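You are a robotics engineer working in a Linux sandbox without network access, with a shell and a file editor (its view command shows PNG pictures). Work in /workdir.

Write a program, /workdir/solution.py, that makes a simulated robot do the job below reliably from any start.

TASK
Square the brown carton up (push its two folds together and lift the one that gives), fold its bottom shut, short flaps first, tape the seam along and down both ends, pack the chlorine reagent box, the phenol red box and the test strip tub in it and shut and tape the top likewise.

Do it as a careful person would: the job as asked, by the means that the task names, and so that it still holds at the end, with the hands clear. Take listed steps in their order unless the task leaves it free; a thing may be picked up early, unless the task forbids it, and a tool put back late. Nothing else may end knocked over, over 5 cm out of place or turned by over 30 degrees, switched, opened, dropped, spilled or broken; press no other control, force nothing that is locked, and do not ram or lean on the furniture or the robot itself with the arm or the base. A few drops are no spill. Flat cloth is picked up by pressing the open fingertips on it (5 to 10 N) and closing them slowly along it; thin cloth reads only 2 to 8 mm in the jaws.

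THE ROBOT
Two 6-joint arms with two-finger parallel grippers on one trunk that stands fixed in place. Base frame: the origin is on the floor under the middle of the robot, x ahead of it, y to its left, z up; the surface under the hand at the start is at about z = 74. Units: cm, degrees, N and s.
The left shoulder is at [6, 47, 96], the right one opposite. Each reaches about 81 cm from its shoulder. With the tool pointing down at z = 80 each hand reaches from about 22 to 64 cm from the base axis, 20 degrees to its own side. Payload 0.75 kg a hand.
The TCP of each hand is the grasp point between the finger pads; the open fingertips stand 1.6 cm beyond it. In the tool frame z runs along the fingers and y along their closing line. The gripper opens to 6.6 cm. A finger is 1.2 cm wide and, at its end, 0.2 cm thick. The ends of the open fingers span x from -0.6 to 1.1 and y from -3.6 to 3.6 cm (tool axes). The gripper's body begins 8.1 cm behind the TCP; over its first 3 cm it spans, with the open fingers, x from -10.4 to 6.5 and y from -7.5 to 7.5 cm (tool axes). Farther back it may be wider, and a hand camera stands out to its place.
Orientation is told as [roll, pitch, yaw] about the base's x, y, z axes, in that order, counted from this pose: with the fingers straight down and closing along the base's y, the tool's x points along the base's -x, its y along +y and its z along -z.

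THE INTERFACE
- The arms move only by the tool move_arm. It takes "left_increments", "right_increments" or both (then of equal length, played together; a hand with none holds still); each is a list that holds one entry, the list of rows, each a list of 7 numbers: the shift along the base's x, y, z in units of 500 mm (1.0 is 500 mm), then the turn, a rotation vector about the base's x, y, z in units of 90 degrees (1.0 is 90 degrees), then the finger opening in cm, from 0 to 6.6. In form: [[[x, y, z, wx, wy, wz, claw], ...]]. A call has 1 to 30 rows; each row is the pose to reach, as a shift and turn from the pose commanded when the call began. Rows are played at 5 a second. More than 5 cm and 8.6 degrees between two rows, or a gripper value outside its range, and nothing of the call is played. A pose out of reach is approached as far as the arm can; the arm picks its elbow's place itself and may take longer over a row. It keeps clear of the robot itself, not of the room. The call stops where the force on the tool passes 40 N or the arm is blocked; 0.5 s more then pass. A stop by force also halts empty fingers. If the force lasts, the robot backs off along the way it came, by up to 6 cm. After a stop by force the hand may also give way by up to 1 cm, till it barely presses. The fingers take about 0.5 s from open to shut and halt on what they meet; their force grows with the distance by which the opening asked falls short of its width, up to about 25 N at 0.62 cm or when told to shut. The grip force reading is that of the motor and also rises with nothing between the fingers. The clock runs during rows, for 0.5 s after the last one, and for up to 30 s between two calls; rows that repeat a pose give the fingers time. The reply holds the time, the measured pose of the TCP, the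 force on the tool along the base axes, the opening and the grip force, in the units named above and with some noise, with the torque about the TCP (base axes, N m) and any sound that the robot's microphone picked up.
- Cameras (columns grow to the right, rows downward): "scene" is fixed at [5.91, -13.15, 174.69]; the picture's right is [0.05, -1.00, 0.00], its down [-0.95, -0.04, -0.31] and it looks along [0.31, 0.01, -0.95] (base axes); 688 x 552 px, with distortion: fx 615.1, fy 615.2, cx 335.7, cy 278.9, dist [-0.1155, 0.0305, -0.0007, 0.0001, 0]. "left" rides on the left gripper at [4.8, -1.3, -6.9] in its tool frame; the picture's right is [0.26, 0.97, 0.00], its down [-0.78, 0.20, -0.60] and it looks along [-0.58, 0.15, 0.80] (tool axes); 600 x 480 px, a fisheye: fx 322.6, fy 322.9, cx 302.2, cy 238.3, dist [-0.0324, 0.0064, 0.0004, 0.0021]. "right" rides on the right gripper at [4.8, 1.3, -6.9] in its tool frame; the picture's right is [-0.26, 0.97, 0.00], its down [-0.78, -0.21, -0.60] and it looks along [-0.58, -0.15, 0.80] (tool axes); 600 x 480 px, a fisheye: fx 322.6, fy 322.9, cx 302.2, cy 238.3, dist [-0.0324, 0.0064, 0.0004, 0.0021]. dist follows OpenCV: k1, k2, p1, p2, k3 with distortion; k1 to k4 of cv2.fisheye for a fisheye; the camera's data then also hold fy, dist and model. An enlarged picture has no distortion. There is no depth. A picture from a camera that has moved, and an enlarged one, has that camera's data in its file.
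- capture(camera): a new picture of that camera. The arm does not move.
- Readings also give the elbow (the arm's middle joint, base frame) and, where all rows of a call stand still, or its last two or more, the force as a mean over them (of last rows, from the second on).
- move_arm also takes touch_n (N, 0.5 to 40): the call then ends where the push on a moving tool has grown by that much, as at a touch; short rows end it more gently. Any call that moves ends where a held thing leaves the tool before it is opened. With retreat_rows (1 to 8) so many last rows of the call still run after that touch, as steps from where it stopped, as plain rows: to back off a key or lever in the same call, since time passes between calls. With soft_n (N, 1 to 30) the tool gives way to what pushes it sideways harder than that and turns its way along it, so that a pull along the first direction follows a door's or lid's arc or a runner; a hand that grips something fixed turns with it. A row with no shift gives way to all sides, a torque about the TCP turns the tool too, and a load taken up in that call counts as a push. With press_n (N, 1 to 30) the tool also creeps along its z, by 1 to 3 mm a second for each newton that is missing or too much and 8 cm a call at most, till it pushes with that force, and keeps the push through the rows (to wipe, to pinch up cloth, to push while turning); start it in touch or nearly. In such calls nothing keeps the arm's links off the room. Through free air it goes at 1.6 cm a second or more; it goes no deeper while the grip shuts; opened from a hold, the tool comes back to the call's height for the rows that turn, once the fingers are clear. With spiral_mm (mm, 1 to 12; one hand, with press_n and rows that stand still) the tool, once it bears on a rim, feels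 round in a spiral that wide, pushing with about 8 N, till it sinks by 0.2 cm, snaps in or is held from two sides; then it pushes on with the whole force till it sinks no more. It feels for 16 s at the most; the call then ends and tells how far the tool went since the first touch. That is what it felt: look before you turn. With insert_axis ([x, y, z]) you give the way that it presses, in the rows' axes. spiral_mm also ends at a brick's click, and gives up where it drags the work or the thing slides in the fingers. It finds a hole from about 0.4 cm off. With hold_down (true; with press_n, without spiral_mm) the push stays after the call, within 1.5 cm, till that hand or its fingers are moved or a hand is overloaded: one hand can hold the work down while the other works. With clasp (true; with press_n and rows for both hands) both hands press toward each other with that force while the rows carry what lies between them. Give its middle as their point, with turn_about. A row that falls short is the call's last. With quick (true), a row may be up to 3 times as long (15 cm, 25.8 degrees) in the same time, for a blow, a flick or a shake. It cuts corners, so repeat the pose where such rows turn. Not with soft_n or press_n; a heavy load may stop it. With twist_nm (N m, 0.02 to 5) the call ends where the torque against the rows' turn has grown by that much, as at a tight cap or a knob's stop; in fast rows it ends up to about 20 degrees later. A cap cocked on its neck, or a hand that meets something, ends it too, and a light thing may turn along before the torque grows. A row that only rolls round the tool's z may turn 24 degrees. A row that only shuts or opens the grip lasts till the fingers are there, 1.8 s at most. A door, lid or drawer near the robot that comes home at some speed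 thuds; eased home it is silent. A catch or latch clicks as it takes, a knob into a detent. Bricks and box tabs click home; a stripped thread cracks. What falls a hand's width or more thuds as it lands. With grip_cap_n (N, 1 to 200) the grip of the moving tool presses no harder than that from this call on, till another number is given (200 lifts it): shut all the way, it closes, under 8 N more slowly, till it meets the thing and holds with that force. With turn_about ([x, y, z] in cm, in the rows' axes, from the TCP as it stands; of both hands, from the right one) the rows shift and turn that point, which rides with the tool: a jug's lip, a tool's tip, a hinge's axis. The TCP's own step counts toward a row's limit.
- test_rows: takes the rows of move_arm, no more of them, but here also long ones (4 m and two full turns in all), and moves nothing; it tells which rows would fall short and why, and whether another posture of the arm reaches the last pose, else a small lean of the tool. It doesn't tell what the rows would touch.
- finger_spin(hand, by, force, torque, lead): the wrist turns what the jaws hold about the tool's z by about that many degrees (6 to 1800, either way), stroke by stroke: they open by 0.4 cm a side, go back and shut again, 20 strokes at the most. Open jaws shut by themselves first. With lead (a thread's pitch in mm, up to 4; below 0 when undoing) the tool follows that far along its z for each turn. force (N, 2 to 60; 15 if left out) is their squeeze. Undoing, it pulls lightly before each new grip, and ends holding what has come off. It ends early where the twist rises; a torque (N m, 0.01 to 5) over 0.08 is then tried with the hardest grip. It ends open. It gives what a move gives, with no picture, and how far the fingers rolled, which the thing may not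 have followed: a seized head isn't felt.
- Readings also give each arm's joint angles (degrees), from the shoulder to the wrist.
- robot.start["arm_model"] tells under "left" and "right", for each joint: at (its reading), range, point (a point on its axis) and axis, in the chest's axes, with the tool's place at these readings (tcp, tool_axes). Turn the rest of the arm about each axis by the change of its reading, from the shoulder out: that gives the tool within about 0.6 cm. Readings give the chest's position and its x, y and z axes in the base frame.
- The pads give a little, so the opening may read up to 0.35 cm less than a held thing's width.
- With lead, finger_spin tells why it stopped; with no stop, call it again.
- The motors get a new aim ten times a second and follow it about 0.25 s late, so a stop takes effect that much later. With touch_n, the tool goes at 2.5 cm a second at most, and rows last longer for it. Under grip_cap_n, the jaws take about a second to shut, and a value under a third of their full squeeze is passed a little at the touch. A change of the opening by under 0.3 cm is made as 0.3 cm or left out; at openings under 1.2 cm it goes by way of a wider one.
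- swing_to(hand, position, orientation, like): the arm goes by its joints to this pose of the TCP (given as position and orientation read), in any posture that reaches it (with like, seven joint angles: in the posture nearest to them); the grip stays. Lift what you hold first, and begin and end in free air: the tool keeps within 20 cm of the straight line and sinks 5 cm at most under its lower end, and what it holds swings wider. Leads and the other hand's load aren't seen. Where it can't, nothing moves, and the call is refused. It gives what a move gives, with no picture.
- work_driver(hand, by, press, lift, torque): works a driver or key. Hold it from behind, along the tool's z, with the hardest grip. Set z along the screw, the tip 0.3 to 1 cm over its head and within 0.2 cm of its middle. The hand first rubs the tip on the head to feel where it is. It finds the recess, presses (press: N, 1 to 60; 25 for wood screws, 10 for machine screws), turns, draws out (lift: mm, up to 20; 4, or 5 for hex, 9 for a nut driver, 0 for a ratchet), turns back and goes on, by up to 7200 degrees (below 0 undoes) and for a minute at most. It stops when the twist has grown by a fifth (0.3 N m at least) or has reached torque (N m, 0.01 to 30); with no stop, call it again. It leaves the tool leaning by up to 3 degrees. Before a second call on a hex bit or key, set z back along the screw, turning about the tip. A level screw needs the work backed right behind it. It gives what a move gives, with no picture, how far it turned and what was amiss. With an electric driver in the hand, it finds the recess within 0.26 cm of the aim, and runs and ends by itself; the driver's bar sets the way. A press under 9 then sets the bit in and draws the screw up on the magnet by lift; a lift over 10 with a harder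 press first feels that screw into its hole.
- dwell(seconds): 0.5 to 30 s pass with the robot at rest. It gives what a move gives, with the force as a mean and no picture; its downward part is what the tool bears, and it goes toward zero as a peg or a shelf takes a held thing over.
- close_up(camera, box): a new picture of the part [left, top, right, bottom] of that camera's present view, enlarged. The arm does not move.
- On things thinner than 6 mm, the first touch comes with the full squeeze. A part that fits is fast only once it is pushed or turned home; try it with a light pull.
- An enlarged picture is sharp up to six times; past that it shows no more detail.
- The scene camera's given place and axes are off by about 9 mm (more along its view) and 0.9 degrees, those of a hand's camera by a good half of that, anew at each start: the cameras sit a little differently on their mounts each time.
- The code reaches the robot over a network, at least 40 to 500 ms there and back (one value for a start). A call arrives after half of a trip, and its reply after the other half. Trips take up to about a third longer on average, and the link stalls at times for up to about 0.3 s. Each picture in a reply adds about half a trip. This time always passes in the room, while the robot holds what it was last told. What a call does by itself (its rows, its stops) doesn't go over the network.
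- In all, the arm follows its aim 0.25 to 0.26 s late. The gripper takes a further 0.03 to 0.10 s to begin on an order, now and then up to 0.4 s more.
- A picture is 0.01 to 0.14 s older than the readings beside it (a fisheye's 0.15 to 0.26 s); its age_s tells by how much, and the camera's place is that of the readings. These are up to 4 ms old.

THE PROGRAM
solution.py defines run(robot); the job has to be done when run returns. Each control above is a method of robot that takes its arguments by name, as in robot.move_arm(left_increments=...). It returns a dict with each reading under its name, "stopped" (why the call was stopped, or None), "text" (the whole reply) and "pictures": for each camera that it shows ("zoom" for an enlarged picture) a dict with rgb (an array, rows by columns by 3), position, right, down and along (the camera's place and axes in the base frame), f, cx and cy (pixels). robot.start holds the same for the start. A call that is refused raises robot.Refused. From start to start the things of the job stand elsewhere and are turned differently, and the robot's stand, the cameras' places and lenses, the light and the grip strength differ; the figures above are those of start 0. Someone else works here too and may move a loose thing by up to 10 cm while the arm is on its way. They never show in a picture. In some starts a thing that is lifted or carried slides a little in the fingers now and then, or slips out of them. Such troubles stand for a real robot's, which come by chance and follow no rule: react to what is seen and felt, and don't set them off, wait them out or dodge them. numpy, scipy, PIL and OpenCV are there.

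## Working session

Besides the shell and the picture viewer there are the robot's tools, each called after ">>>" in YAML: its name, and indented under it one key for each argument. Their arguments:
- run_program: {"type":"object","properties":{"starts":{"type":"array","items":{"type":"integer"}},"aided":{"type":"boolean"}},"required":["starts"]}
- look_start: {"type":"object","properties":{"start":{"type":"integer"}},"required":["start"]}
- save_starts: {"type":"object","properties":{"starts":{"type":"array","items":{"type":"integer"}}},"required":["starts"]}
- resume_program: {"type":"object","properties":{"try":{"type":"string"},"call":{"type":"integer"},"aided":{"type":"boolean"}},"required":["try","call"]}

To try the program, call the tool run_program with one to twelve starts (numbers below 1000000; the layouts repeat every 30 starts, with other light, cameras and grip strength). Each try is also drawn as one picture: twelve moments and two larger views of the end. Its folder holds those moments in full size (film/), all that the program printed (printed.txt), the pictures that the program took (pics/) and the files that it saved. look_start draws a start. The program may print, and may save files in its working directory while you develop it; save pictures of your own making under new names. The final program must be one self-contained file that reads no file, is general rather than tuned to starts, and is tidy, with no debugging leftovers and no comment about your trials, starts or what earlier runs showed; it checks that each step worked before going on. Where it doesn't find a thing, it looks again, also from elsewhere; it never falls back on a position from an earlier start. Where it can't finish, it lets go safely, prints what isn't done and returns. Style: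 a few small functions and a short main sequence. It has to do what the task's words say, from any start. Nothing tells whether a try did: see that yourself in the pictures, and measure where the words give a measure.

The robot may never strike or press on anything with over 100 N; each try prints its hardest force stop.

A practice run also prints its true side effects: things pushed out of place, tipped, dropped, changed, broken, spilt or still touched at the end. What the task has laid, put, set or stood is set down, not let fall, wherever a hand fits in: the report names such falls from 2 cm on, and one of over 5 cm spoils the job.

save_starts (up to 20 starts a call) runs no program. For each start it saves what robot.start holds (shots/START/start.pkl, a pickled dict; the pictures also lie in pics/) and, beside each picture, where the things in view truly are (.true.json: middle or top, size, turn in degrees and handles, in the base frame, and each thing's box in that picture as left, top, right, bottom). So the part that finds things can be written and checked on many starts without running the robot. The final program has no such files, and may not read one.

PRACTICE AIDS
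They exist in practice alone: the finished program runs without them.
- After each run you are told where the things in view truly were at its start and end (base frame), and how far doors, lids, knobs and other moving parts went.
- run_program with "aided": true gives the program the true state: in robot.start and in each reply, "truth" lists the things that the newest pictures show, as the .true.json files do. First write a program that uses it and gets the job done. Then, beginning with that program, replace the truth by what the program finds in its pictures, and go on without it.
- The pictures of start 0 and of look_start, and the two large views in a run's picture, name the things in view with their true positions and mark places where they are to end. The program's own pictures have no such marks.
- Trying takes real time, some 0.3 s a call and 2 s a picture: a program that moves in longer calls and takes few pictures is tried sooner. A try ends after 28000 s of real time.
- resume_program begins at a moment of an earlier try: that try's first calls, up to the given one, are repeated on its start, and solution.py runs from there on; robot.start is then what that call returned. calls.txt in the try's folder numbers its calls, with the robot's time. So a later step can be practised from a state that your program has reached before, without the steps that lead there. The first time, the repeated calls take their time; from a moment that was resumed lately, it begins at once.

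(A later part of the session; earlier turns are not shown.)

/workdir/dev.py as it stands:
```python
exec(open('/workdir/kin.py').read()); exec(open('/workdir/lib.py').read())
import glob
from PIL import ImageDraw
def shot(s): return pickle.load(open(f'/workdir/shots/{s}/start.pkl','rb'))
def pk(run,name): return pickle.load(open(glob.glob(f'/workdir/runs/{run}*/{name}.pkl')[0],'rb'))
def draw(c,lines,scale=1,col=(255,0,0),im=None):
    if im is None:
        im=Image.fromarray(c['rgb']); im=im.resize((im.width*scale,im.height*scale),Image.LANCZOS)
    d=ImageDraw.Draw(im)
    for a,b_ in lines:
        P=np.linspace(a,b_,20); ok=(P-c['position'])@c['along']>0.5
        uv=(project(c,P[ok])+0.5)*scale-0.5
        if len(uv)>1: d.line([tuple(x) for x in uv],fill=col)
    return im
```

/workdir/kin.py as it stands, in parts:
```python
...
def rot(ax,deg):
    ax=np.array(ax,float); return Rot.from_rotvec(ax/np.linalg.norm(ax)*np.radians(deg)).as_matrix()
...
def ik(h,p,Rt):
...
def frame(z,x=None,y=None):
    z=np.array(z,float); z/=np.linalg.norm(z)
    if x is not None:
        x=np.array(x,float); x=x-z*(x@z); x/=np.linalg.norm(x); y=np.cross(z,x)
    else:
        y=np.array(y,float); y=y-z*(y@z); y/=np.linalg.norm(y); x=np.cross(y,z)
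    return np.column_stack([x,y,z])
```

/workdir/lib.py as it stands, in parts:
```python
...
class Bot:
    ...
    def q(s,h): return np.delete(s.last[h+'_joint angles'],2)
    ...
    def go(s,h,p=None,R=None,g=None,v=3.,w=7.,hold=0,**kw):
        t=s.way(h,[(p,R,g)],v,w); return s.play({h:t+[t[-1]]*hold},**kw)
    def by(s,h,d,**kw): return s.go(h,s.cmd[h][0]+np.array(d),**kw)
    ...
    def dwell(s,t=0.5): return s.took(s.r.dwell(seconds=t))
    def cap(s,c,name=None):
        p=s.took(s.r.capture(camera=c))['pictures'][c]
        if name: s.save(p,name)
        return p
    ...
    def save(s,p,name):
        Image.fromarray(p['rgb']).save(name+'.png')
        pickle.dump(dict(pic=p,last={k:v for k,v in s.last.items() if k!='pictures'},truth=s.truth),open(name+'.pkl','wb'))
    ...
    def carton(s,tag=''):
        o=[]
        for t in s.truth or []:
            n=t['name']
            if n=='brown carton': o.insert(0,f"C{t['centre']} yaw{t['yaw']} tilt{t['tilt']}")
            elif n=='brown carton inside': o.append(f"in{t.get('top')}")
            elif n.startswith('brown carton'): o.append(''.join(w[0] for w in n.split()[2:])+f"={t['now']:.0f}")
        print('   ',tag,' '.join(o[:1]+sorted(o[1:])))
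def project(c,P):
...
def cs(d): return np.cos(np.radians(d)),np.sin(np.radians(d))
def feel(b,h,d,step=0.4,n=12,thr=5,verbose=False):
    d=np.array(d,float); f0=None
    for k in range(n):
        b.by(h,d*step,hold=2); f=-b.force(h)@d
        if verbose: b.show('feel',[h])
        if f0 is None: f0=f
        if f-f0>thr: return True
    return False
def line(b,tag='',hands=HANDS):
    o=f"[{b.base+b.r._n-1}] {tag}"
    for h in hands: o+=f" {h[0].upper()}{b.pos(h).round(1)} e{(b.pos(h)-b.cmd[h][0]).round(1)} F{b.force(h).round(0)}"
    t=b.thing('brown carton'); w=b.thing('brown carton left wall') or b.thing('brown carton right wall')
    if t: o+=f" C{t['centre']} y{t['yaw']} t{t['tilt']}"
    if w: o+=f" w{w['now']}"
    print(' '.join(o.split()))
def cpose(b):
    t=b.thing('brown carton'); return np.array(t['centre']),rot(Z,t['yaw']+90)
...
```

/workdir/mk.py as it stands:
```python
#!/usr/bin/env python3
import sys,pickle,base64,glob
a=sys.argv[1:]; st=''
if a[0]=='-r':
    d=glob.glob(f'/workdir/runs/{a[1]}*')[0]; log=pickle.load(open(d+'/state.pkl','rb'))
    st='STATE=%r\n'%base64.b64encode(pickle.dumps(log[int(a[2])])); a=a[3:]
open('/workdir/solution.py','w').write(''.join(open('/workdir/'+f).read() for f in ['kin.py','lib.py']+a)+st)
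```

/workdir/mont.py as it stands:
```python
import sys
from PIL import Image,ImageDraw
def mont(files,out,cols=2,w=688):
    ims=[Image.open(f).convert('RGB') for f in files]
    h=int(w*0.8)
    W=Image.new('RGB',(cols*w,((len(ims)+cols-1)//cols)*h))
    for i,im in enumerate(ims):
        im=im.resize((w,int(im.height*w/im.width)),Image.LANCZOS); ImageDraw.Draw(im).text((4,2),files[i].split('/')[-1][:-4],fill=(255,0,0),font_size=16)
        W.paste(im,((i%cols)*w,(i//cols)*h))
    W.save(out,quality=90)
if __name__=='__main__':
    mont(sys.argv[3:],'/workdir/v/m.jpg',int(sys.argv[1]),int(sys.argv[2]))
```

```bash
cd /workdir; ls runs; ls runs/015_start12 runs/015_start12/*; cat runs/015_start12/printed.txt | cut -c1-260
```

```text
002_start1
004_start1
005_start1
006_start1
007_start12
008_start12
009_start12
010_start12
011_start12
012_start12
013_start12
014_start12
015_start12
runs/015_start12/a0.pkl
runs/015_start12/a0.png
runs/015_start12/a1.pkl
runs/015_start12/a1.png
runs/015_start12/a2.pkl
runs/015_start12/a2.png
runs/015_start12/a3.pkl
runs/015_start12/a3.png
runs/015_start12/calls.txt
runs/015_start12/film.png
runs/015_start12/printed.txt
runs/015_start12/solution.py
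runs/015_start12/state.pkl

runs/015_start12:
a0.pkl
a0.png
a1.pkl
a1.png
a2.pkl
a2.png
a3.pkl
a3.png
calls.txt
film
film.png
pics
printed.txt
solution.py
state.pkl

runs/015_start12/film:
00_0s.png
01_5s.png
02_11s.png
03_15s.png
04_22s.png
05_28s.png
06_33s.png
07_39s.png
08_45s.png
09_51s.png
10_55s.png
11_55s.png

runs/015_start12/pics:
000_left.json
000_left.png
000_right.json
000_right.png
000_scene.json
000_scene.png
013_scene.json
013_scene.png
035_right.json
035_right.png
042_left.json
042_left.png
050_left.json
050_left.png
051_scene.json
051_scene.png
[5] drag R[ 43.4 -17.2 77. ] e[-0.8 0.7 1. ] F[-9. -3. 10.] C[44.4, -5.0, 74.2] y-94.0 t0 w2.0
[6] drag R[ 44.2 -18. 76.9] e[-0.7 0.8 0.9] F[-3. 0. 10.] C[45.5, -5.8, 74.2] y-95.0 t0 w2.0
[7] drag R[ 44.1 -18. 76.9] e[-0.5 1. 0.9] F[ 3. 6. 10.] C[45.5, -5.8, 74.2] y-95.0 t0 w2.0
[8] drag R[ 44. -18.1 77. ] e[-0.5 1.1 1. ] F[6. 8. 9.] C[45.5, -5.8, 74.2] y-95.0 t0 w2.0
test -12 [32.5 -6.2 75.1] every row is in reach
test -13 [31.5 -6.  75.1] every row is in reach
test -14 [30.5 -5.9 75.1] every row is in reach
test -15 [29.5 -5.8 75.1] every row is in reach
[19] L[31.1 -5.9 76.5] e[0.1 0.1 0.3] F[ 1. -2. 3.] R[ 42.4 -32.4 78.4] e[-0.4 0. 0.6] F[-1. -0. 4.] C[45.4, -6.0, 74.2] y-96.0 t0 w2.0
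[22] table L[31.1 -5.8 76. ] e[0. 0.2 0.5] F[-2. 5. 8.] C[45.4, -6.0, 74.2] y-96.0 t0 w2.0
[26] table R[ 42.4 -32.5 77.7] e[-0.4 -0.1 0.9] F[-8. -2. 14.] C[45.4, -6.0, 74.2] y-96.0 t0 w2.0
[28] L[31.2 -5.8 75.9] e[0.2 0.2 0.5] F[-1. 4. 8.] R[ 43.3 -30.1 77.7] e[ 0.1 -1.7 0.5] F[-6. -9. 8.] C[45.5, -5.7, 74.2] y-94.0 t0 w3.3
[34] up L[31. -5.3 76.4] e[-0.1 0.7 -1.7] F[ 4. -11. -6.] C[45.3, -4.6, 74.2] y-94.0 t0 w4.1
[36] in L[31. -5.2 76.4] e[-0.4 0.9 -1.7] F[ 1. -2. -5.] w4.1
[37] in L[31.3 -5.3 76.8] e[-0.4 0.8 -1.5] F[-1. 4. -4.] w4.1
[38] in L[31.7 -5.4 77. ] e[-0.4 0.7 -1. ] F[-3. 6. -1.] w3.8
[39] in L[32.1 -5.5 77.3] e[-0.3 0.6 -0.4] F[-4. 10. 2.] w3.8
[40] in L[32.4 -5.7 77.1] e[-0.3 0.4 -0.1] F[-4. 11. 3.] w3.0
[41] in L[32.6 -5.9 76.8] e[-0.5 0.3 -0. ] F[-6. 12. 6.] w2.0
```

```bash
cd /workdir; python3 mont.py 2 688 runs/015_start12/a[0-3].png; cat runs/015_start12/calls.txt | cut -c1-150 | sed -n 20,55p
```

```text
20 27.6 s move_arm
21 29.0 s move_arm
22 30.3 s move_arm
23 31.6 s move_arm
24 32.9 s move_arm
25 34.2 s move_arm
26 35.6 s move_arm
27 36.5 s move_arm
28 38.9 s move_arm
29 39.1 s capture
30 40.7 s move_arm
31 42.0 s move_arm
32 43.4 s move_arm
33 44.7 s move_arm
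34 46.0 s move_arm
35 46.3 s capture
36 47.9 s move_arm
37 49.2 s move_arm
38 50.5 s move_arm
39 51.9 s move_arm
40 53.2 s move_arm
41 54.5 s move_arm
42 54.7 s capture
43 55.2 s capture
```

View /workdir/v/m.jpg

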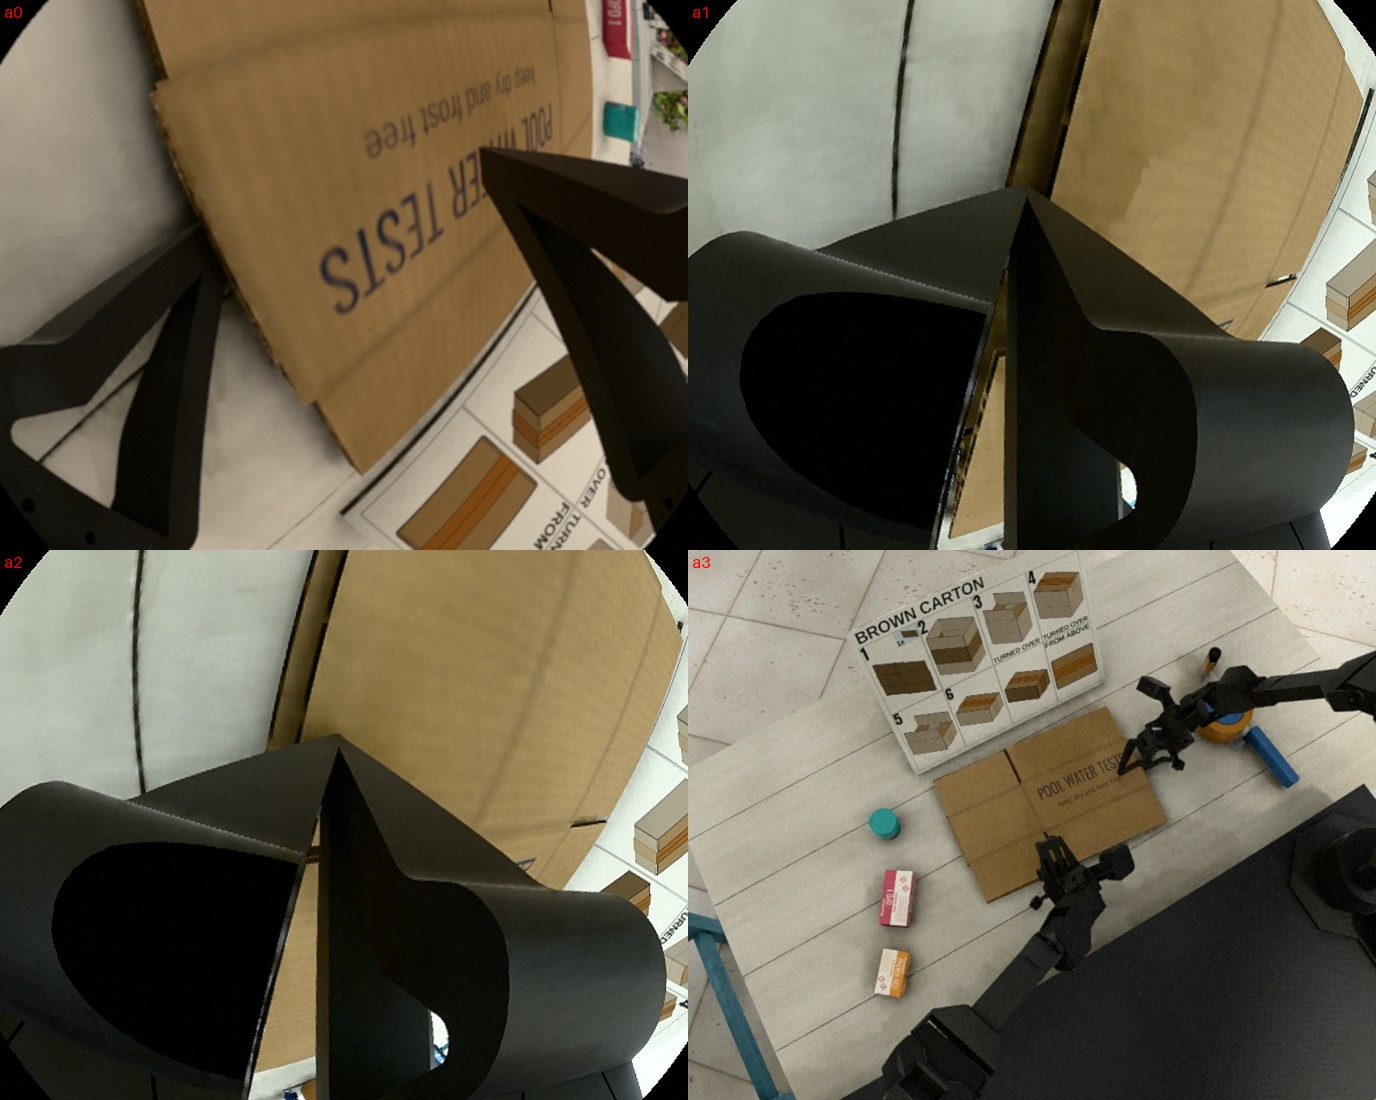

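```bash
cd /workdir; cat > e10.py <<'E'
def run(robot):
    b=Bot(robot)
    b.cap('scene'); C,Rz=cpose(b); u=Rz@Y; w=Rz@X
    b.by('left',-Z*0.3,hold=1); line(b)
    p0=b.cmd['right'][0].copy()
    arc=lambda t:p0+u*15*(1-cs(t)[0])+Z*15*cs(t)[1]
    for t in [4,8,12,16,20,10,3,20,30,15,3]:
        b.go('right',arc(t),v=1,hold=3); line(b,f't{t}')
        if t==30: b.cap('left','a1'); b.cap('right','a0'); b.cap('scene','a2')
    b.cap('scene','a3'); b.carton()
E
./mk.py -r 015 28 e10.py
```

```text
(no output)
```

>>> resume_program:
  try: "015_start12"
  call: 28
  aided: true

```text
start 12: the program ran to its end; ended at 63 s after 17 calls; force stops 0; side effects: test carton right is still touched; test carton front bottom is still touched; picture: runs/016_start12/film.png
truly, at the start (base frame, cm): brown carton middle [36.0, -4.1, 74.2], turned -78.0 degrees; chlorine reagent box middle [42.6, 20.5, 75.7], turned -34.0 degrees; brown carton inside top [31.6, -5.0, 81.8], turned -78.0 degrees; phenol red box middle [31.6, 26.9, 75.5], turned 141.0 degrees; test strip tub middle [55.7, 16.3, 76.2], turned -112.0 degrees; brown carton left bottom flap middle [26.9, -2.5, 74.8], turned to 0.0 degrees (shut 90.0, open 0.0); brown carton left top flap middle [43.5, 1.1, 74.8], turned to 0.0 degrees (shut 90.0, open 0.0); brown carton front bottom flap middle [27.3, -6.0, 74.2], turned to 0.0 degrees (shut 90.0, open 0.0); brown carton left wall middle [35.2, -0.7, 74.8], turned to 2.0 degrees (shut 90.0, open 0.0); brown carton back bottom flap middle [30.5, -20.6, 75.1], turned to 0.0 degrees (shut 90.0, open 0.0); brown carton back wall middle [39.2, -18.7, 75.1], turned to 178.0 degrees (shut 90.0, open 0.0); brown carton front top flap middle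 [44.7, -2.2, 74.2], turned to 0.0 degrees (shut 90.0, open 0.0); brown carton back top flap middle [47.9, -16.8, 75.1], turned to 0.0 degrees (shut 90.0, open 0.0)
truly, at the end (base frame, cm): brown carton middle [45.8, -5.5, 74.2], turned -93.0 degrees; chlorine reagent box middle [42.6, 20.5, 75.7], turned -34.0 degrees; brown carton inside top [41.3, -5.2, 81.9], turned -93.0 degrees; phenol red box middle [31.6, 26.9, 75.5], turned 141.0 degrees; test strip tub middle [55.7, 16.3, 76.2], turned -112.0 degrees; brown carton front bottom flap middle [36.9, -5.0, 74.2], turned to -0.0 degrees (shut 90.0, open 0.0); brown carton right wall middle [44.8, -23.9, 75.6], turned to 10.9 degrees (shut 90.0, open 0.0); brown carton left bottom flap middle [37.5, -1.3, 76.0], turned to 0.0 degrees (shut 90.0, open 0.0); brown carton back wall middle [45.0, -20.2, 77.4], turned to 169.1 degrees (shut 90.0, open 0.0); brown carton right bottom flap middle [36.3, -23.4, 75.6], turned to -0.0 degrees (shut 90.0, open 0.0); brown carton back bottom flap middle [36.1, -19.7, 77.4], turned to 0.0 degrees (shut 90.0, open 0.0); brown carton right top flap middle [53.2, -24.3, 75.6], turned to -0.0 degrees (shut 90.0, open 0.0); brown carton back top flap middle [53.8, -20.7, 77.4], turned to 0.0 degrees (shut 90.0, open 0.0); brown carton left wall middle [46.0, -1.8, 76.0], turned to 10.9 degrees (shut 90.0, open 0.0); brown carton left top flap middle [54.5, -2.3, 76.0], turned to 0.0 degrees (shut 90.0, open 0.0); brown carton front top flap middle [54.7, -6.0, 74.2], turned to 0.0 degrees (shut 90.0, open 0.0)
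truly, parts that move: brown carton left bottom flap turns from 90 (shut) to 0 (open) degrees: 0 at the start, 0 to 0 on the way, 0 at the end; brown carton left top flap turns from 90 (shut) to 0 (open) degrees: 0 at the start, 0 to 0 on the way, 0 at the end; brown carton front bottom flap turns from 90 (shut) to 0 (open) degrees: 0 at the start, 0 to 0 on the way, -0 at the end; brown carton left wall turns from 90 (shut) to 0 (open) degrees: 2 at the start, 2 to 29.1 on the way, 10.9 at the end; brown carton back bottom flap turns from 90 (shut) to 0 (open) degrees: 0 at the start, 0 to 0 on the way, 0 at the end; brown carton back wall turns from 90 (shut) to 0 (open) degrees: 178 at the start, 150.9 to 178 on the way, 169.1 at the end; brown carton front top flap turns from 90 (shut) to 0 (open) degrees: 0 at the start, 0 to 0 on the way, 0 at the end; brown carton back top flap turns from 90 (shut) to 0 (open) degrees: 0 at the start, 0 to 0 on the way, 0 at the end
[30] L[31.2 -5.8 75.9] e[0.2 0.2 0.8] F[-2. 6. 11.] R[ 43.4 -30.1 77.7] e[ 0.1 -1.6 0.5] F[-5. -8. 7.] C[45.5, -5.7, 74.2] y-94.0 t0 w3.4
[31] t4 L[31.2 -5.8 75.9] e[0.2 0.2 0.8] F[-3. 6. 11.] R[ 42.9 -29.4 77.7] e[-0.3 -1. -0.5] F[ 3. -3. -7.] C[45.6, -5.7, 74.2] y-94.0 t0 w5.1
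[32] t8 L[31.2 -5.8 75.9] e[0.2 0.2 0.8] F[-2. 4. 11.] R[ 43. -29.3 78.8] e[-0.3 -1. -0.5] F[ 5. -3. -8.] C[45.6, -5.7, 74.2] y-94.0 t0 w9.0
[33] t12 L[31.3 -5.8 75.9] e[0.2 0.1 0.8] F[-2. 4. 11.] R[ 43. -29.1 79.8] e[-0.3 -1. -0.6] F[ 5. -3. -8.] C[45.6, -5.6, 74.6] y-94.0 t2 w11.5
[34] t16 L[31.3 -5.8 75.9] e[0.2 0.1 0.8] F[-2. 4. 12.] R[ 42.9 -28.9 80.7] e[-0.4 -1.1 -0.6] F[ 3. -3. -8.] C[45.6, -5.6, 74.9] y-94.0 t3 w14.2
[35] t20 L[31.3 -5.8 75.9] e[0.2 0.1 0.8] F[-2. 4. 12.] R[ 42.9 -28.7 81.6] e[-0.4 -1.2 -0.8] F[ 1. -3. -8.] C[45.6, -5.6, 74.9] y-94.0 t3 w17.6
[36] t10 L[31.3 -5.9 75.9] e[0.3 0.1 0.8] F[-2. 4. 11.] R[ 43.2 -28.7 80.4] e[-0.1 -0.5 0.6] F[ 1. -3. 3.] C[45.7, -5.6, 74.2] y-94.0 t0 w15.7
[37] t3 L[31.3 -5.9 75.9] e[0.3 0.1 0.8] F[-2. 4. 11.] R[ 43.2 -29.1 78.6] e[-0.1 -0.7 0.6] F[-1. -3. 4.] C[45.7, -5.6, 74.2] y-94.0 t0 w8.8
[38] t20 L[31.3 -5.9 75.9] e[0.3 0.1 0.8] F[-2. 4. 12.] R[ 42.8 -28.3 81.6] e[-0.5 -0.8 -0.7] F[ 2. -2. -8.] C[45.7, -5.6, 74.7] y-94.0 t3 w19.0
[39] t30 L[31.3 -5.9 75.9] e[0.3 0.1 0.8] F[-1. 4. 11.] R[ 42.8 -27.3 83.9] e[-0.6 -0.8 -0.8] F[ 1. -2. -8.] C[45.7, -5.6, 74.6] y-94.0 t2 w28.8
[43] t15 L[31.4 -5.9 75.9] e[0.4 0.1 0.8] F[-1. 3. 10.] R[ 43.1 -28.1 81.8] e[-0.1 -0.2 0.7] F[ 2. -1. 3.] C[45.8, -5.5, 74.2] y-93.0 t0 w21.5
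[44] t3 L[31.4 -5.9 75.9] e[0.4 0.1 0.8] F[-1. 3. 10.] R[ 43. -28.5 78.7] e[-0.2 -0.1 0.7] F[ 0. -0. 3.] C[45.8, -5.5, 74.2] y-93.0 t0 w10.9
     C[45.8, -5.5, 74.2] yaw-93.0 tilt0 bbf=0 btf=0 bw=169 fbf=-0 ftf=0 in[41.3, -5.2, 81.9] lbf=0 ltf=0 lw=11 rbf=-0 rtf=-0 rw=11
```

```bash
cd /workdir; cat > e11.py <<'E'
def run(robot):
    b=Bot(robot)
    b.cap('scene'); C,Rz=cpose(b); u=Rz@Y; w=Rz@X; C[2]=74.2
    p0=b.cmd['right'][0]-u*15*(1-cs(30)[0])-Z*15*cs(30)[1]
    arc=lambda t:p0+u*15*(1-cs(t)[0])+Z*15*cs(t)[1]
    b.by('left',-w*1+Z*2,hold=2); line(b,'released')
    b.by('left',-w*1+Z*12); b.dwell(2); line(b,'released')
    c,s=cs(45); RL=Rz@frame([0,-s,-c],x=[0,-1,1]); tipL=RL@[0.2,0,1.6]
    print([q.round(0) for q in ik('left',C+Rz@[0,11.5,0]-tipL,RL)])
    RL=Rz@frame([0,-s,-c],x=-X); tipL=RL@[0.2,0,1.6]
    b.go('left',C+Rz@[0,13,12]-tipL,RL,0)
    b.go('left',C+Rz@[0,13,0.3]-tipL,hold=1)
    feel(b,'left',-Z,0.25,thr=3); line(b,'table')
    b.by('left',-u*1.5,hold=1); line(b)
    b.cap('scene','a0')
    for t in [35,45,60,75,90,100]:
        b.go('right',arc(t),v=1,hold=2); line(b,f't{t}')
    b.cap('scene','a1'); b.cap('left','a2'); b.cap('right','a3')
    for t in [90,75,60,45]:
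        b.go('right',arc(t),v=1,hold=3); line(b,f't{t}')
    b.cap('scene'); b.carton()
E
./mk.py -r 016 39 e11.py
```

```text
(no output)
```

>>> resume_program:
  try: "016_start12"
  call: 39
  aided: true

```text
start 12: the program ran to its end; ended at 96 s after 25 calls; force stops 1, the hardest at 41 N; side effects: test carton right is still touched; test chlorine box is still touched; picture: runs/017_start12/film.png
truly, at the start (base frame, cm): brown carton middle [36.0, -4.1, 74.2], turned -78.0 degrees; chlorine reagent box middle [42.6, 20.5, 75.7], turned -34.0 degrees; brown carton inside top [31.6, -5.0, 81.8], turned -78.0 degrees; phenol red box middle [31.6, 26.9, 75.5], turned 141.0 degrees; test strip tub middle [55.7, 16.3, 76.2], turned -112.0 degrees; brown carton left bottom flap middle [26.9, -2.5, 74.8], turned to 0.0 degrees (shut 90.0, open 0.0); brown carton left top flap middle [43.5, 1.1, 74.8], turned to 0.0 degrees (shut 90.0, open 0.0); brown carton front bottom flap middle [27.3, -6.0, 74.2], turned to 0.0 degrees (shut 90.0, open 0.0); brown carton left wall middle [35.2, -0.7, 74.8], turned to 2.0 degrees (shut 90.0, open 0.0); brown carton back bottom flap middle [30.5, -20.6, 75.1], turned to 0.0 degrees (shut 90.0, open 0.0); brown carton back wall middle [39.2, -18.7, 75.1], turned to 178.0 degrees (shut 90.0, open 0.0); brown carton front top flap middle [44.7, -2.2, 74.2], turned to 0.0 degrees (shut 90.0, open 0.0); brown carton back top flap middle [47.9, -16.8, 75.1], turned to 0.0 degrees (shut 90.0, open 0.0)
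truly, at the end (base frame, cm): brown carton middle [46.0, -1.0, 76.4], turned -95.0 degrees; chlorine reagent box middle [43.0, 19.3, 75.7], turned -33.0 degrees; brown carton inside top [41.7, 0.9, 84.0], turned -95.0 degrees; phenol red box middle [31.6, 26.9, 75.5], turned 141.0 degrees; test strip tub middle [55.7, 16.3, 76.2], turned -112.0 degrees; brown carton left wall middle [46.3, 2.9, 77.3], turned to 9.5 degrees (shut 90.0, open 0.0); brown carton right wall middle [44.6, -18.8, 81.5], turned to 9.5 degrees (shut 90.0, open 0.0); brown carton left top flap middle [54.8, 2.2, 77.3], turned to 0.1 degrees (shut 90.0, open 0.0); brown carton left bottom flap middle [37.9, 3.6, 77.3], turned to 0.0 degrees (shut 90.0, open 0.0); brown carton back wall middle [44.9, -14.9, 82.3], turned to 170.5 degrees (shut 90.0, open 0.0); brown carton right bottom flap middle [36.1, -18.0, 81.5], turned to -0.0 degrees (shut 90.0, open 0.0); brown carton front top flap middle [54.9, -1.7, 76.4], turned to 0.0 degrees (shut 90.0, open 0.0); brown carton right top flap middle [53.0, -19.4, 81.5], turned to -0.0 degrees (shut 90.0, open 0.0); brown carton front bottom flap middle [37.2, -0.3, 76.4], turned to -0.1 degrees (shut 90.0, open 0.0); brown carton back bottom flap middle [36.0, -14.1, 82.3], turned to 0.0 degrees (shut 90.0, open 0.0); brown carton back top flap middle [53.7, -15.6, 82.3], turned to 0.0 degrees (shut 90.0, open 0.0)
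truly, parts that move: brown carton left bottom flap turns from 90 (shut) to 0 (open) degrees: 0 at the start, 0 to 0 on the way, 0 at the end; brown carton left top flap turns from 90 (shut) to 0 (open) degrees: 0 at the start, 0 to 0.1 on the way, 0.1 at the end; brown carton front bottom flap turns from 90 (shut) to 0 (open) degrees: 0 at the start, -0.1 to 0 on the way, -0.1 at the end; brown carton left wall turns from 90 (shut) to 0 (open) degrees: 2 at the start, 2 to 28.9 on the way, 9.5 at the end; brown carton back bottom flap turns from 90 (shut) to 0 (open) degrees: 0 at the start, 0 to 0 on the way, 0 at the end; brown carton back wall turns from 90 (shut) to 0 (open) degrees: 178 at the start, 151.1 to 178 on the way, 170.5 at the end; brown carton front top flap turns from 90 (shut) to 0 (open) degrees: 0 at the start, 0 to 0 on the way, 0 at the end; brown carton back top flap turns from 90 (shut) to 0 (open) degrees: 0 at the start, 0 to 0 on the way, 0 at the end
[41] released L[30. -5.3 75.6] e[-0. 0.6 -1.5] F[ 4. -13. -5.] R[ 42.7 -26.9 84. ] e[-0.7 -0.5 -0.7] F[ 1. 0. -7.] C[45.5, -4.2, 75.2] y-94.0 t6 w15.5
[43] released L[29.1 -5.3 87.4] e[ 0.1 0.6 -1.7] F[ 1. -1. -5.] R[ 42.8 -26.9 84.2] e[-0.6 -0.5 -0.5] F[ 1. 0. -6.] C[45.6, -4.2, 75.3] y-94.0 t6 w15.5
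[array([32., 52., 82., 66., 43., 69.]), array([  32.,   52.,   82., -114.,  -43., -111.])]
  STOP: stopped in row 5 (left hand): the force on the tool passed its limit at 41 N (the readings are from after the stop); the commanded pose is now the measured one
[48] table L[46.8 8.6 77.4] e[ 0. -0. 0.8] F[-2. 3. 8.] R[ 42.9 -26.9 84.3] e[-0.5 -0.4 -0.4] F[-2. -0. 1.] C[45.6, -4.1, 75.3] y-94.0 t6 w15.5
[49] L[47.1 7.7 77.4] e[0.4 0.5 0.8] F[-7. 8. 10.] R[ 42.9 -26.9 84.3] e[-0.5 -0.4 -0.4] F[-2. -0. 2.] C[45.6, -4.1, 75.3] y-94.0 t6 w15.5
[51] t35 L[47.1 7.7 77.4] e[0.4 0.5 0.8] F[-6. 6. 9.] R[ 42.7 -26.4 84.5] e[-0.8 -0.7 -1.3] F[ 1. 0. -7.] C[45.5, -3.7, 75.4] y-94.0 t6 w15.5
[52] t45 L[47.1 7.7 77.4] e[0.5 0.5 0.8] F[-6. 6. 9.] R[ 42.8 -24.7 86.4] e[-0.8 -0.7 -1.4] F[ 1. 1. -7.] C[45.7, -2.5, 75.9] y-94.0 t9 w15.4
[53] t60 L[47.2 7.6 77.4] e[0.5 0.5 0.8] F[-5. 6. 9.] R[ 43.2 -21.9 88.7] e[-0.6 -0.9 -1.5] F[ 1. -2. -6.] C[45.9, -0.6, 76.9] y-94.0 t14 w13.5
[54] t75 L[47.2 7.6 77.4] e[0.5 0.5 0.8] F[-5. 6. 10.] R[ 43.6 -18.4 90.8] e[-0.4 -1. -0.9] F[-3. -3. -2.] C[46.0, 0.0, 78.8] y-94.0 t25 w4.1
[55] t90 L[47.3 7.7 77.6] e[0.6 0.5 1. ] F[-6. 8. 12.] R[ 44.2 -14.8 91.6] e[-0.1 -1.3 -0.6] F[-7. -7. 1.] C[46.3, 0.3, 79.8] y-93.0 t31 w2.0
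[56] t100 L[47.7 8. 77.6] e[1. 0.9 1. ] F[-3. 8. 11.] R[ 45.6 -13.6 91.7] e[ 1.1 -2.7 -0.3] F[ -8. -16. 7.] C[46.8, 0.7, 80.0] y-92.0 t32 w2.0
[60] t90 L[47.6 7.9 77.6] e[0.9 0.7 1. ] F[-2. 5. 8.] R[ 44.2 -14.2 90.6] e[-0.1 -0.7 -1.6] F[ 9. 4. -5.] C[46.5, 0.6, 79.7] y-94.0 t30 w2.0
[61] t75 L[47.4 7.7 77.5] e[0.7 0.5 0.9] F[-1. 3. 8.] R[ 43.7 -17.8 90.3] e[-0.3 -0.5 -1.4] F[ 9. 4. -4.] C[46.2, -0.1, 78.7] y-95.0 t24 w5.6
[62] t60 L[47.2 7.5 77.4] e[0.5 0.3 0.8] F[-0. 3. 8.] R[ 43.4 -21.4 89. ] e[-0.4 -0.5 -1.2] F[ 8. 4. -5.] C[46.0, -0.6, 77.4] y-95.0 t17 w9.4
[63] t45 L[47.1 7.4 77.4] e[0.4 0.2 0.8] F[-0. 2. 8.] R[ 43.3 -24.4 87.6] e[-0.3 -0.4 -0.2] F[1. 1. 1.] C[46.0, -1.0, 76.4] y-95.0 t12 w9.5
     C[46.0, -1.0, 76.4] yaw-95.0 tilt12 bbf=0 btf=0 bw=170 fbf=-0 ftf=0 in[41.7, 0.9, 84.0] lbf=0 ltf=0 lw=10
```

```bash
cd /workdir; ls v; for r in 002 004 005 006; do ls runs/${r}*/*.png | tr '\n' ' '; echo; done; cat shots/12/pics/*scene*.true.json | python3 -c "
import json,sys
for t in json.load(sys.stdin):
    print(t) if 'flap' not in t['name'] else None"
```

```text
all0.jpg
all1.jpg
m.jpg
p17.png
p26.png
p27.png
p28.png

runs/004_start1/film.png 
runs/005_start1/film.png runs/005_start1/g0.png runs/005_start1/g1.png runs/005_start1/g2.png runs/005_start1/g3.png runs/005_start1/gz0.png runs/005_start1/gz1.png runs/005_start1/gz2.png runs/005_start1/gz3.png runs/005_start1/l0.png runs/005_start1/l1.png runs/005_start1/r1.png runs/005_start1/s0.png runs/005_start1/z0.png 
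runs/006_start1/a0.png runs/006_start1/a1.png runs/006_start1/a2.png runs/006_start1/a3.png runs/006_start1/a4.png runs/006_start1/film.png ls: cannot access 'runs/002*/*.png': No such file or directory
Traceback (most recent call last):
  File "<string>", line 4, in <module>
    print(t) if 'flap' not in t['name'] else None
                              ~^^^^^^^^
TypeError: string indices must be integers, not 'str'
```

```bash
cd /workdir; python3 mont.py 3 600 runs/005_start1/g0.png runs/005_start1/g1.png runs/005_start1/g2.png runs/005_start1/gz0.png runs/005_start1/gz1.png runs/005_start1/gz2.png; python3 -c "
exec(open('dev.py').read())
s=shot(12)
for t in s['truth']:
    if 'flap' not in t['name']: print(t)"
```

```text
Traceback (most recent call last):
  File "<string>", line 4, in <module>
    for t in s['truth']:
             ~^^^^^^^^^
KeyError: 'truth'
```

View /workdir/v/m.jpg

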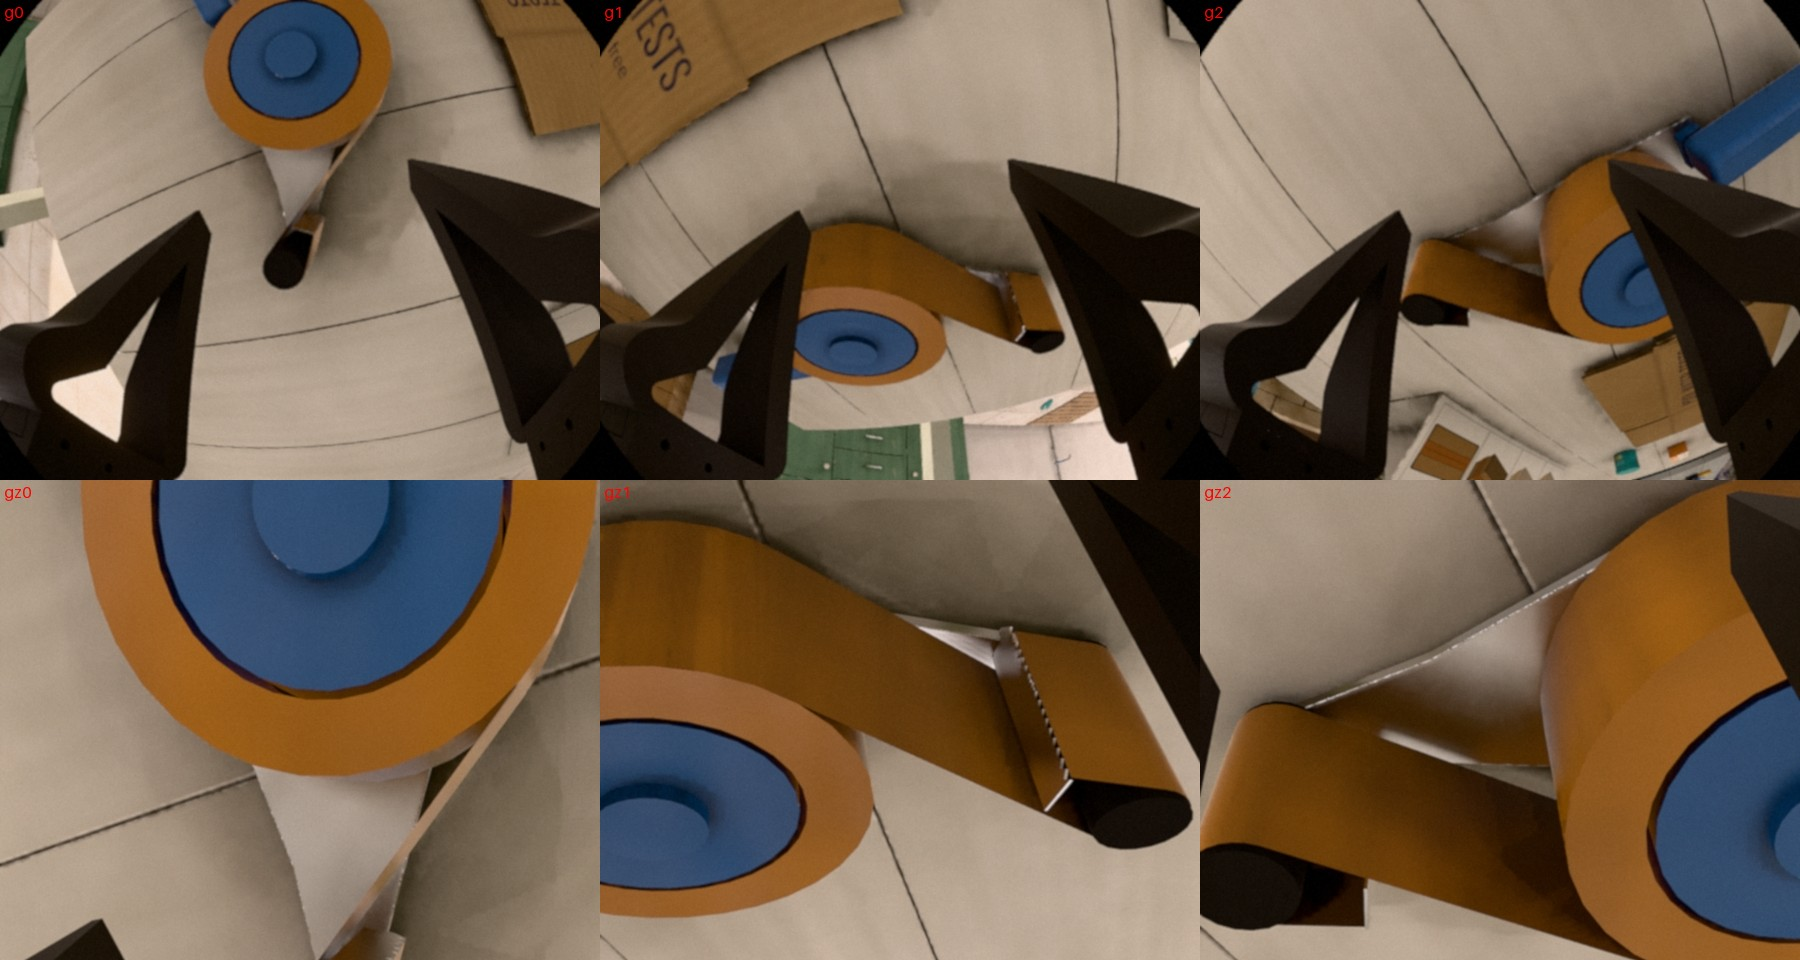

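```bash
cd /workdir; cat >> dev.py <<'E'
def rectify(c,O,ex,ey,xr,yr,s=30):
    xs=np.arange(xr[0],xr[1],1/s); ys=np.arange(yr[1],yr[0],-1/s)
    P=np.array(O)+xs[None,:,None]*np.array(ex)+ys[:,None,None]*np.array(ey)
    uv=project(c,P.reshape(-1,3)).reshape(len(ys),len(xs),2).astype('f4')
    im=Image.fromarray(cv2.remap(c['rgb'],uv[...,0],uv[...,1],cv2.INTER_CUBIC)); d=ImageDraw.Draw(im)
    for x in range(int(xr[0]),int(xr[1])+1):
        for y in range(int(yr[0]),int(yr[1])+1):
            a,b_=(x-xr[0])*s,(yr[1]-y)*s; k=2 if x%5==0 and y%5==0 else 0.6
            d.ellipse([a-k,b_-k,a+k,b_+k],fill=(255,0,0))
            if k==2: d.text((a+3,b_),f'{x},{y}',fill=(255,0,0))
    return im
def truths(s):
    return json.load(open(glob.glob(f'/workdir/shots/{s}/pics/*scene*.true.json')[0]))
E
python3 -c "
exec(open('dev.py').read())
print(str(truths(1))[:300])
ims=[]
for n in ['g0','g3','s0','z0']:
    d=pk('005',n); print(n,d.keys(), d['pic']['position'])
    for t in d['truth']:
        if 'gun' in t['name']: g=t;print(t)
    Rz=rot(Z,g['yaw'])
    ims.append(rectify(d['pic'],[*g['centre'][:2],79.3],Rz@X,Rz@Y,(-18,18),(-9,9),24))
W=Image.new('RGB',(ims[0].width*2,ims[0].height*2))
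for i,im in enumerate(ims): W.paste(im,(i%2*im.width,i//2*im.height))
W.save('v/m.jpg',quality=90)
"
```

```text
{'time_s': 0.0, 'things': [{'name': 'brown carton', 'centre': [39.1, -16.7, 74.2], 'size': [22.0, 10.1, 0.4], 'yaw': -90.0, 'tilt': 0, 'foot_top_z': [74.0, 74.3]}, {'name': 'chlorine reagent box', 'centre': [30.0, 9.6, 75.7], 'size': [9.5, 4.8, 3.4], 'yaw': 127.0, 'tilt': 0, 'foot_top_z': [74.0, 77.
g0 dict_keys(['pic', 'last', 'truth']) [ 50.79 -56.16  96.25]Traceback (most recent call last):
  File "<string>", line 7, in <module>
    for t in d['truth']:
             ~^^^^^^^^^
TypeError: 'NoneType' object is not iterable
```

View /workdir/v/m.jpg

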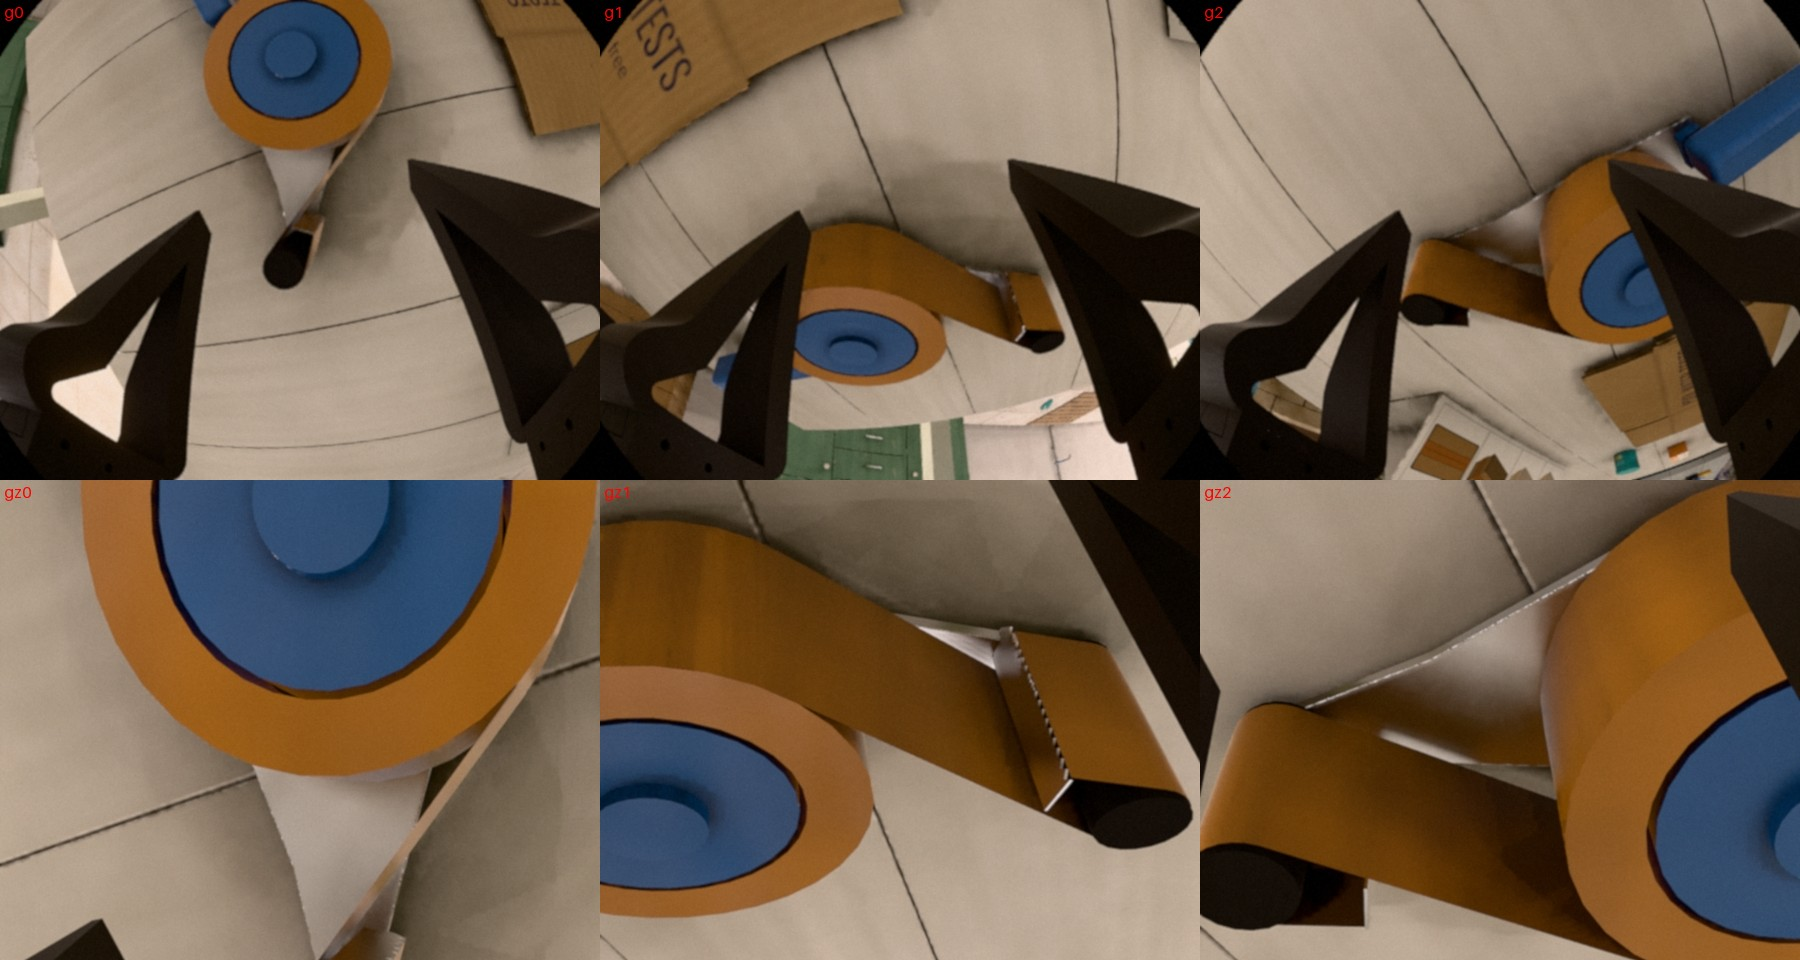

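```bash
cd /workdir; cat >> dev.py <<'E'
def tr(s,name):
    return [t for t in truths(s)['things'] if t['name']==name][0]
def grid(ims,cols,out='/workdir/v/m.jpg'):
    w=max(i.width for i in ims); h=max(i.height for i in ims)
    W=Image.new('RGB',(w*cols,h*((len(ims)+cols-1)//cols)))
    for i,im in enumerate(ims): W.paste(im,(i%cols*w,i//cols*h))
    W.save(out,quality=88)
E
python3 -c "
exec(open('dev.py').read())
ims=[]; g=tr(1,'blue tape gun'); print(g)
for n in ['g0','g3','s0','z0']:
    d=pk('005',n); print(n, d['pic']['position'])
    Rz=rot(Z,g['yaw'])
    ims.append(rectify(d['pic'],[*g['centre'][:2],79.3],Rz@X,Rz@Y,(-18,18),(-9,9),20))
grid(ims,2)
"
```

```text
{'name': 'blue tape gun', 'centre': [40.5, -58.8, 76.9], 'size': [30.7, 12.5, 5.8], 'yaw': 10.0, 'tilt': 0, 'foot_top_z': [74.0, 79.8], 'handles': [[31.6, -62.1, 76.9]], 'box': [530, 345, 641, 542]}
g0 [ 50.79 -56.16  96.25]
g3 [ 34.92 -58.99  91.28]
s0 [ 19.89 -32.23 170.41]
z0 [ 19.89 -32.23 170.41]
```

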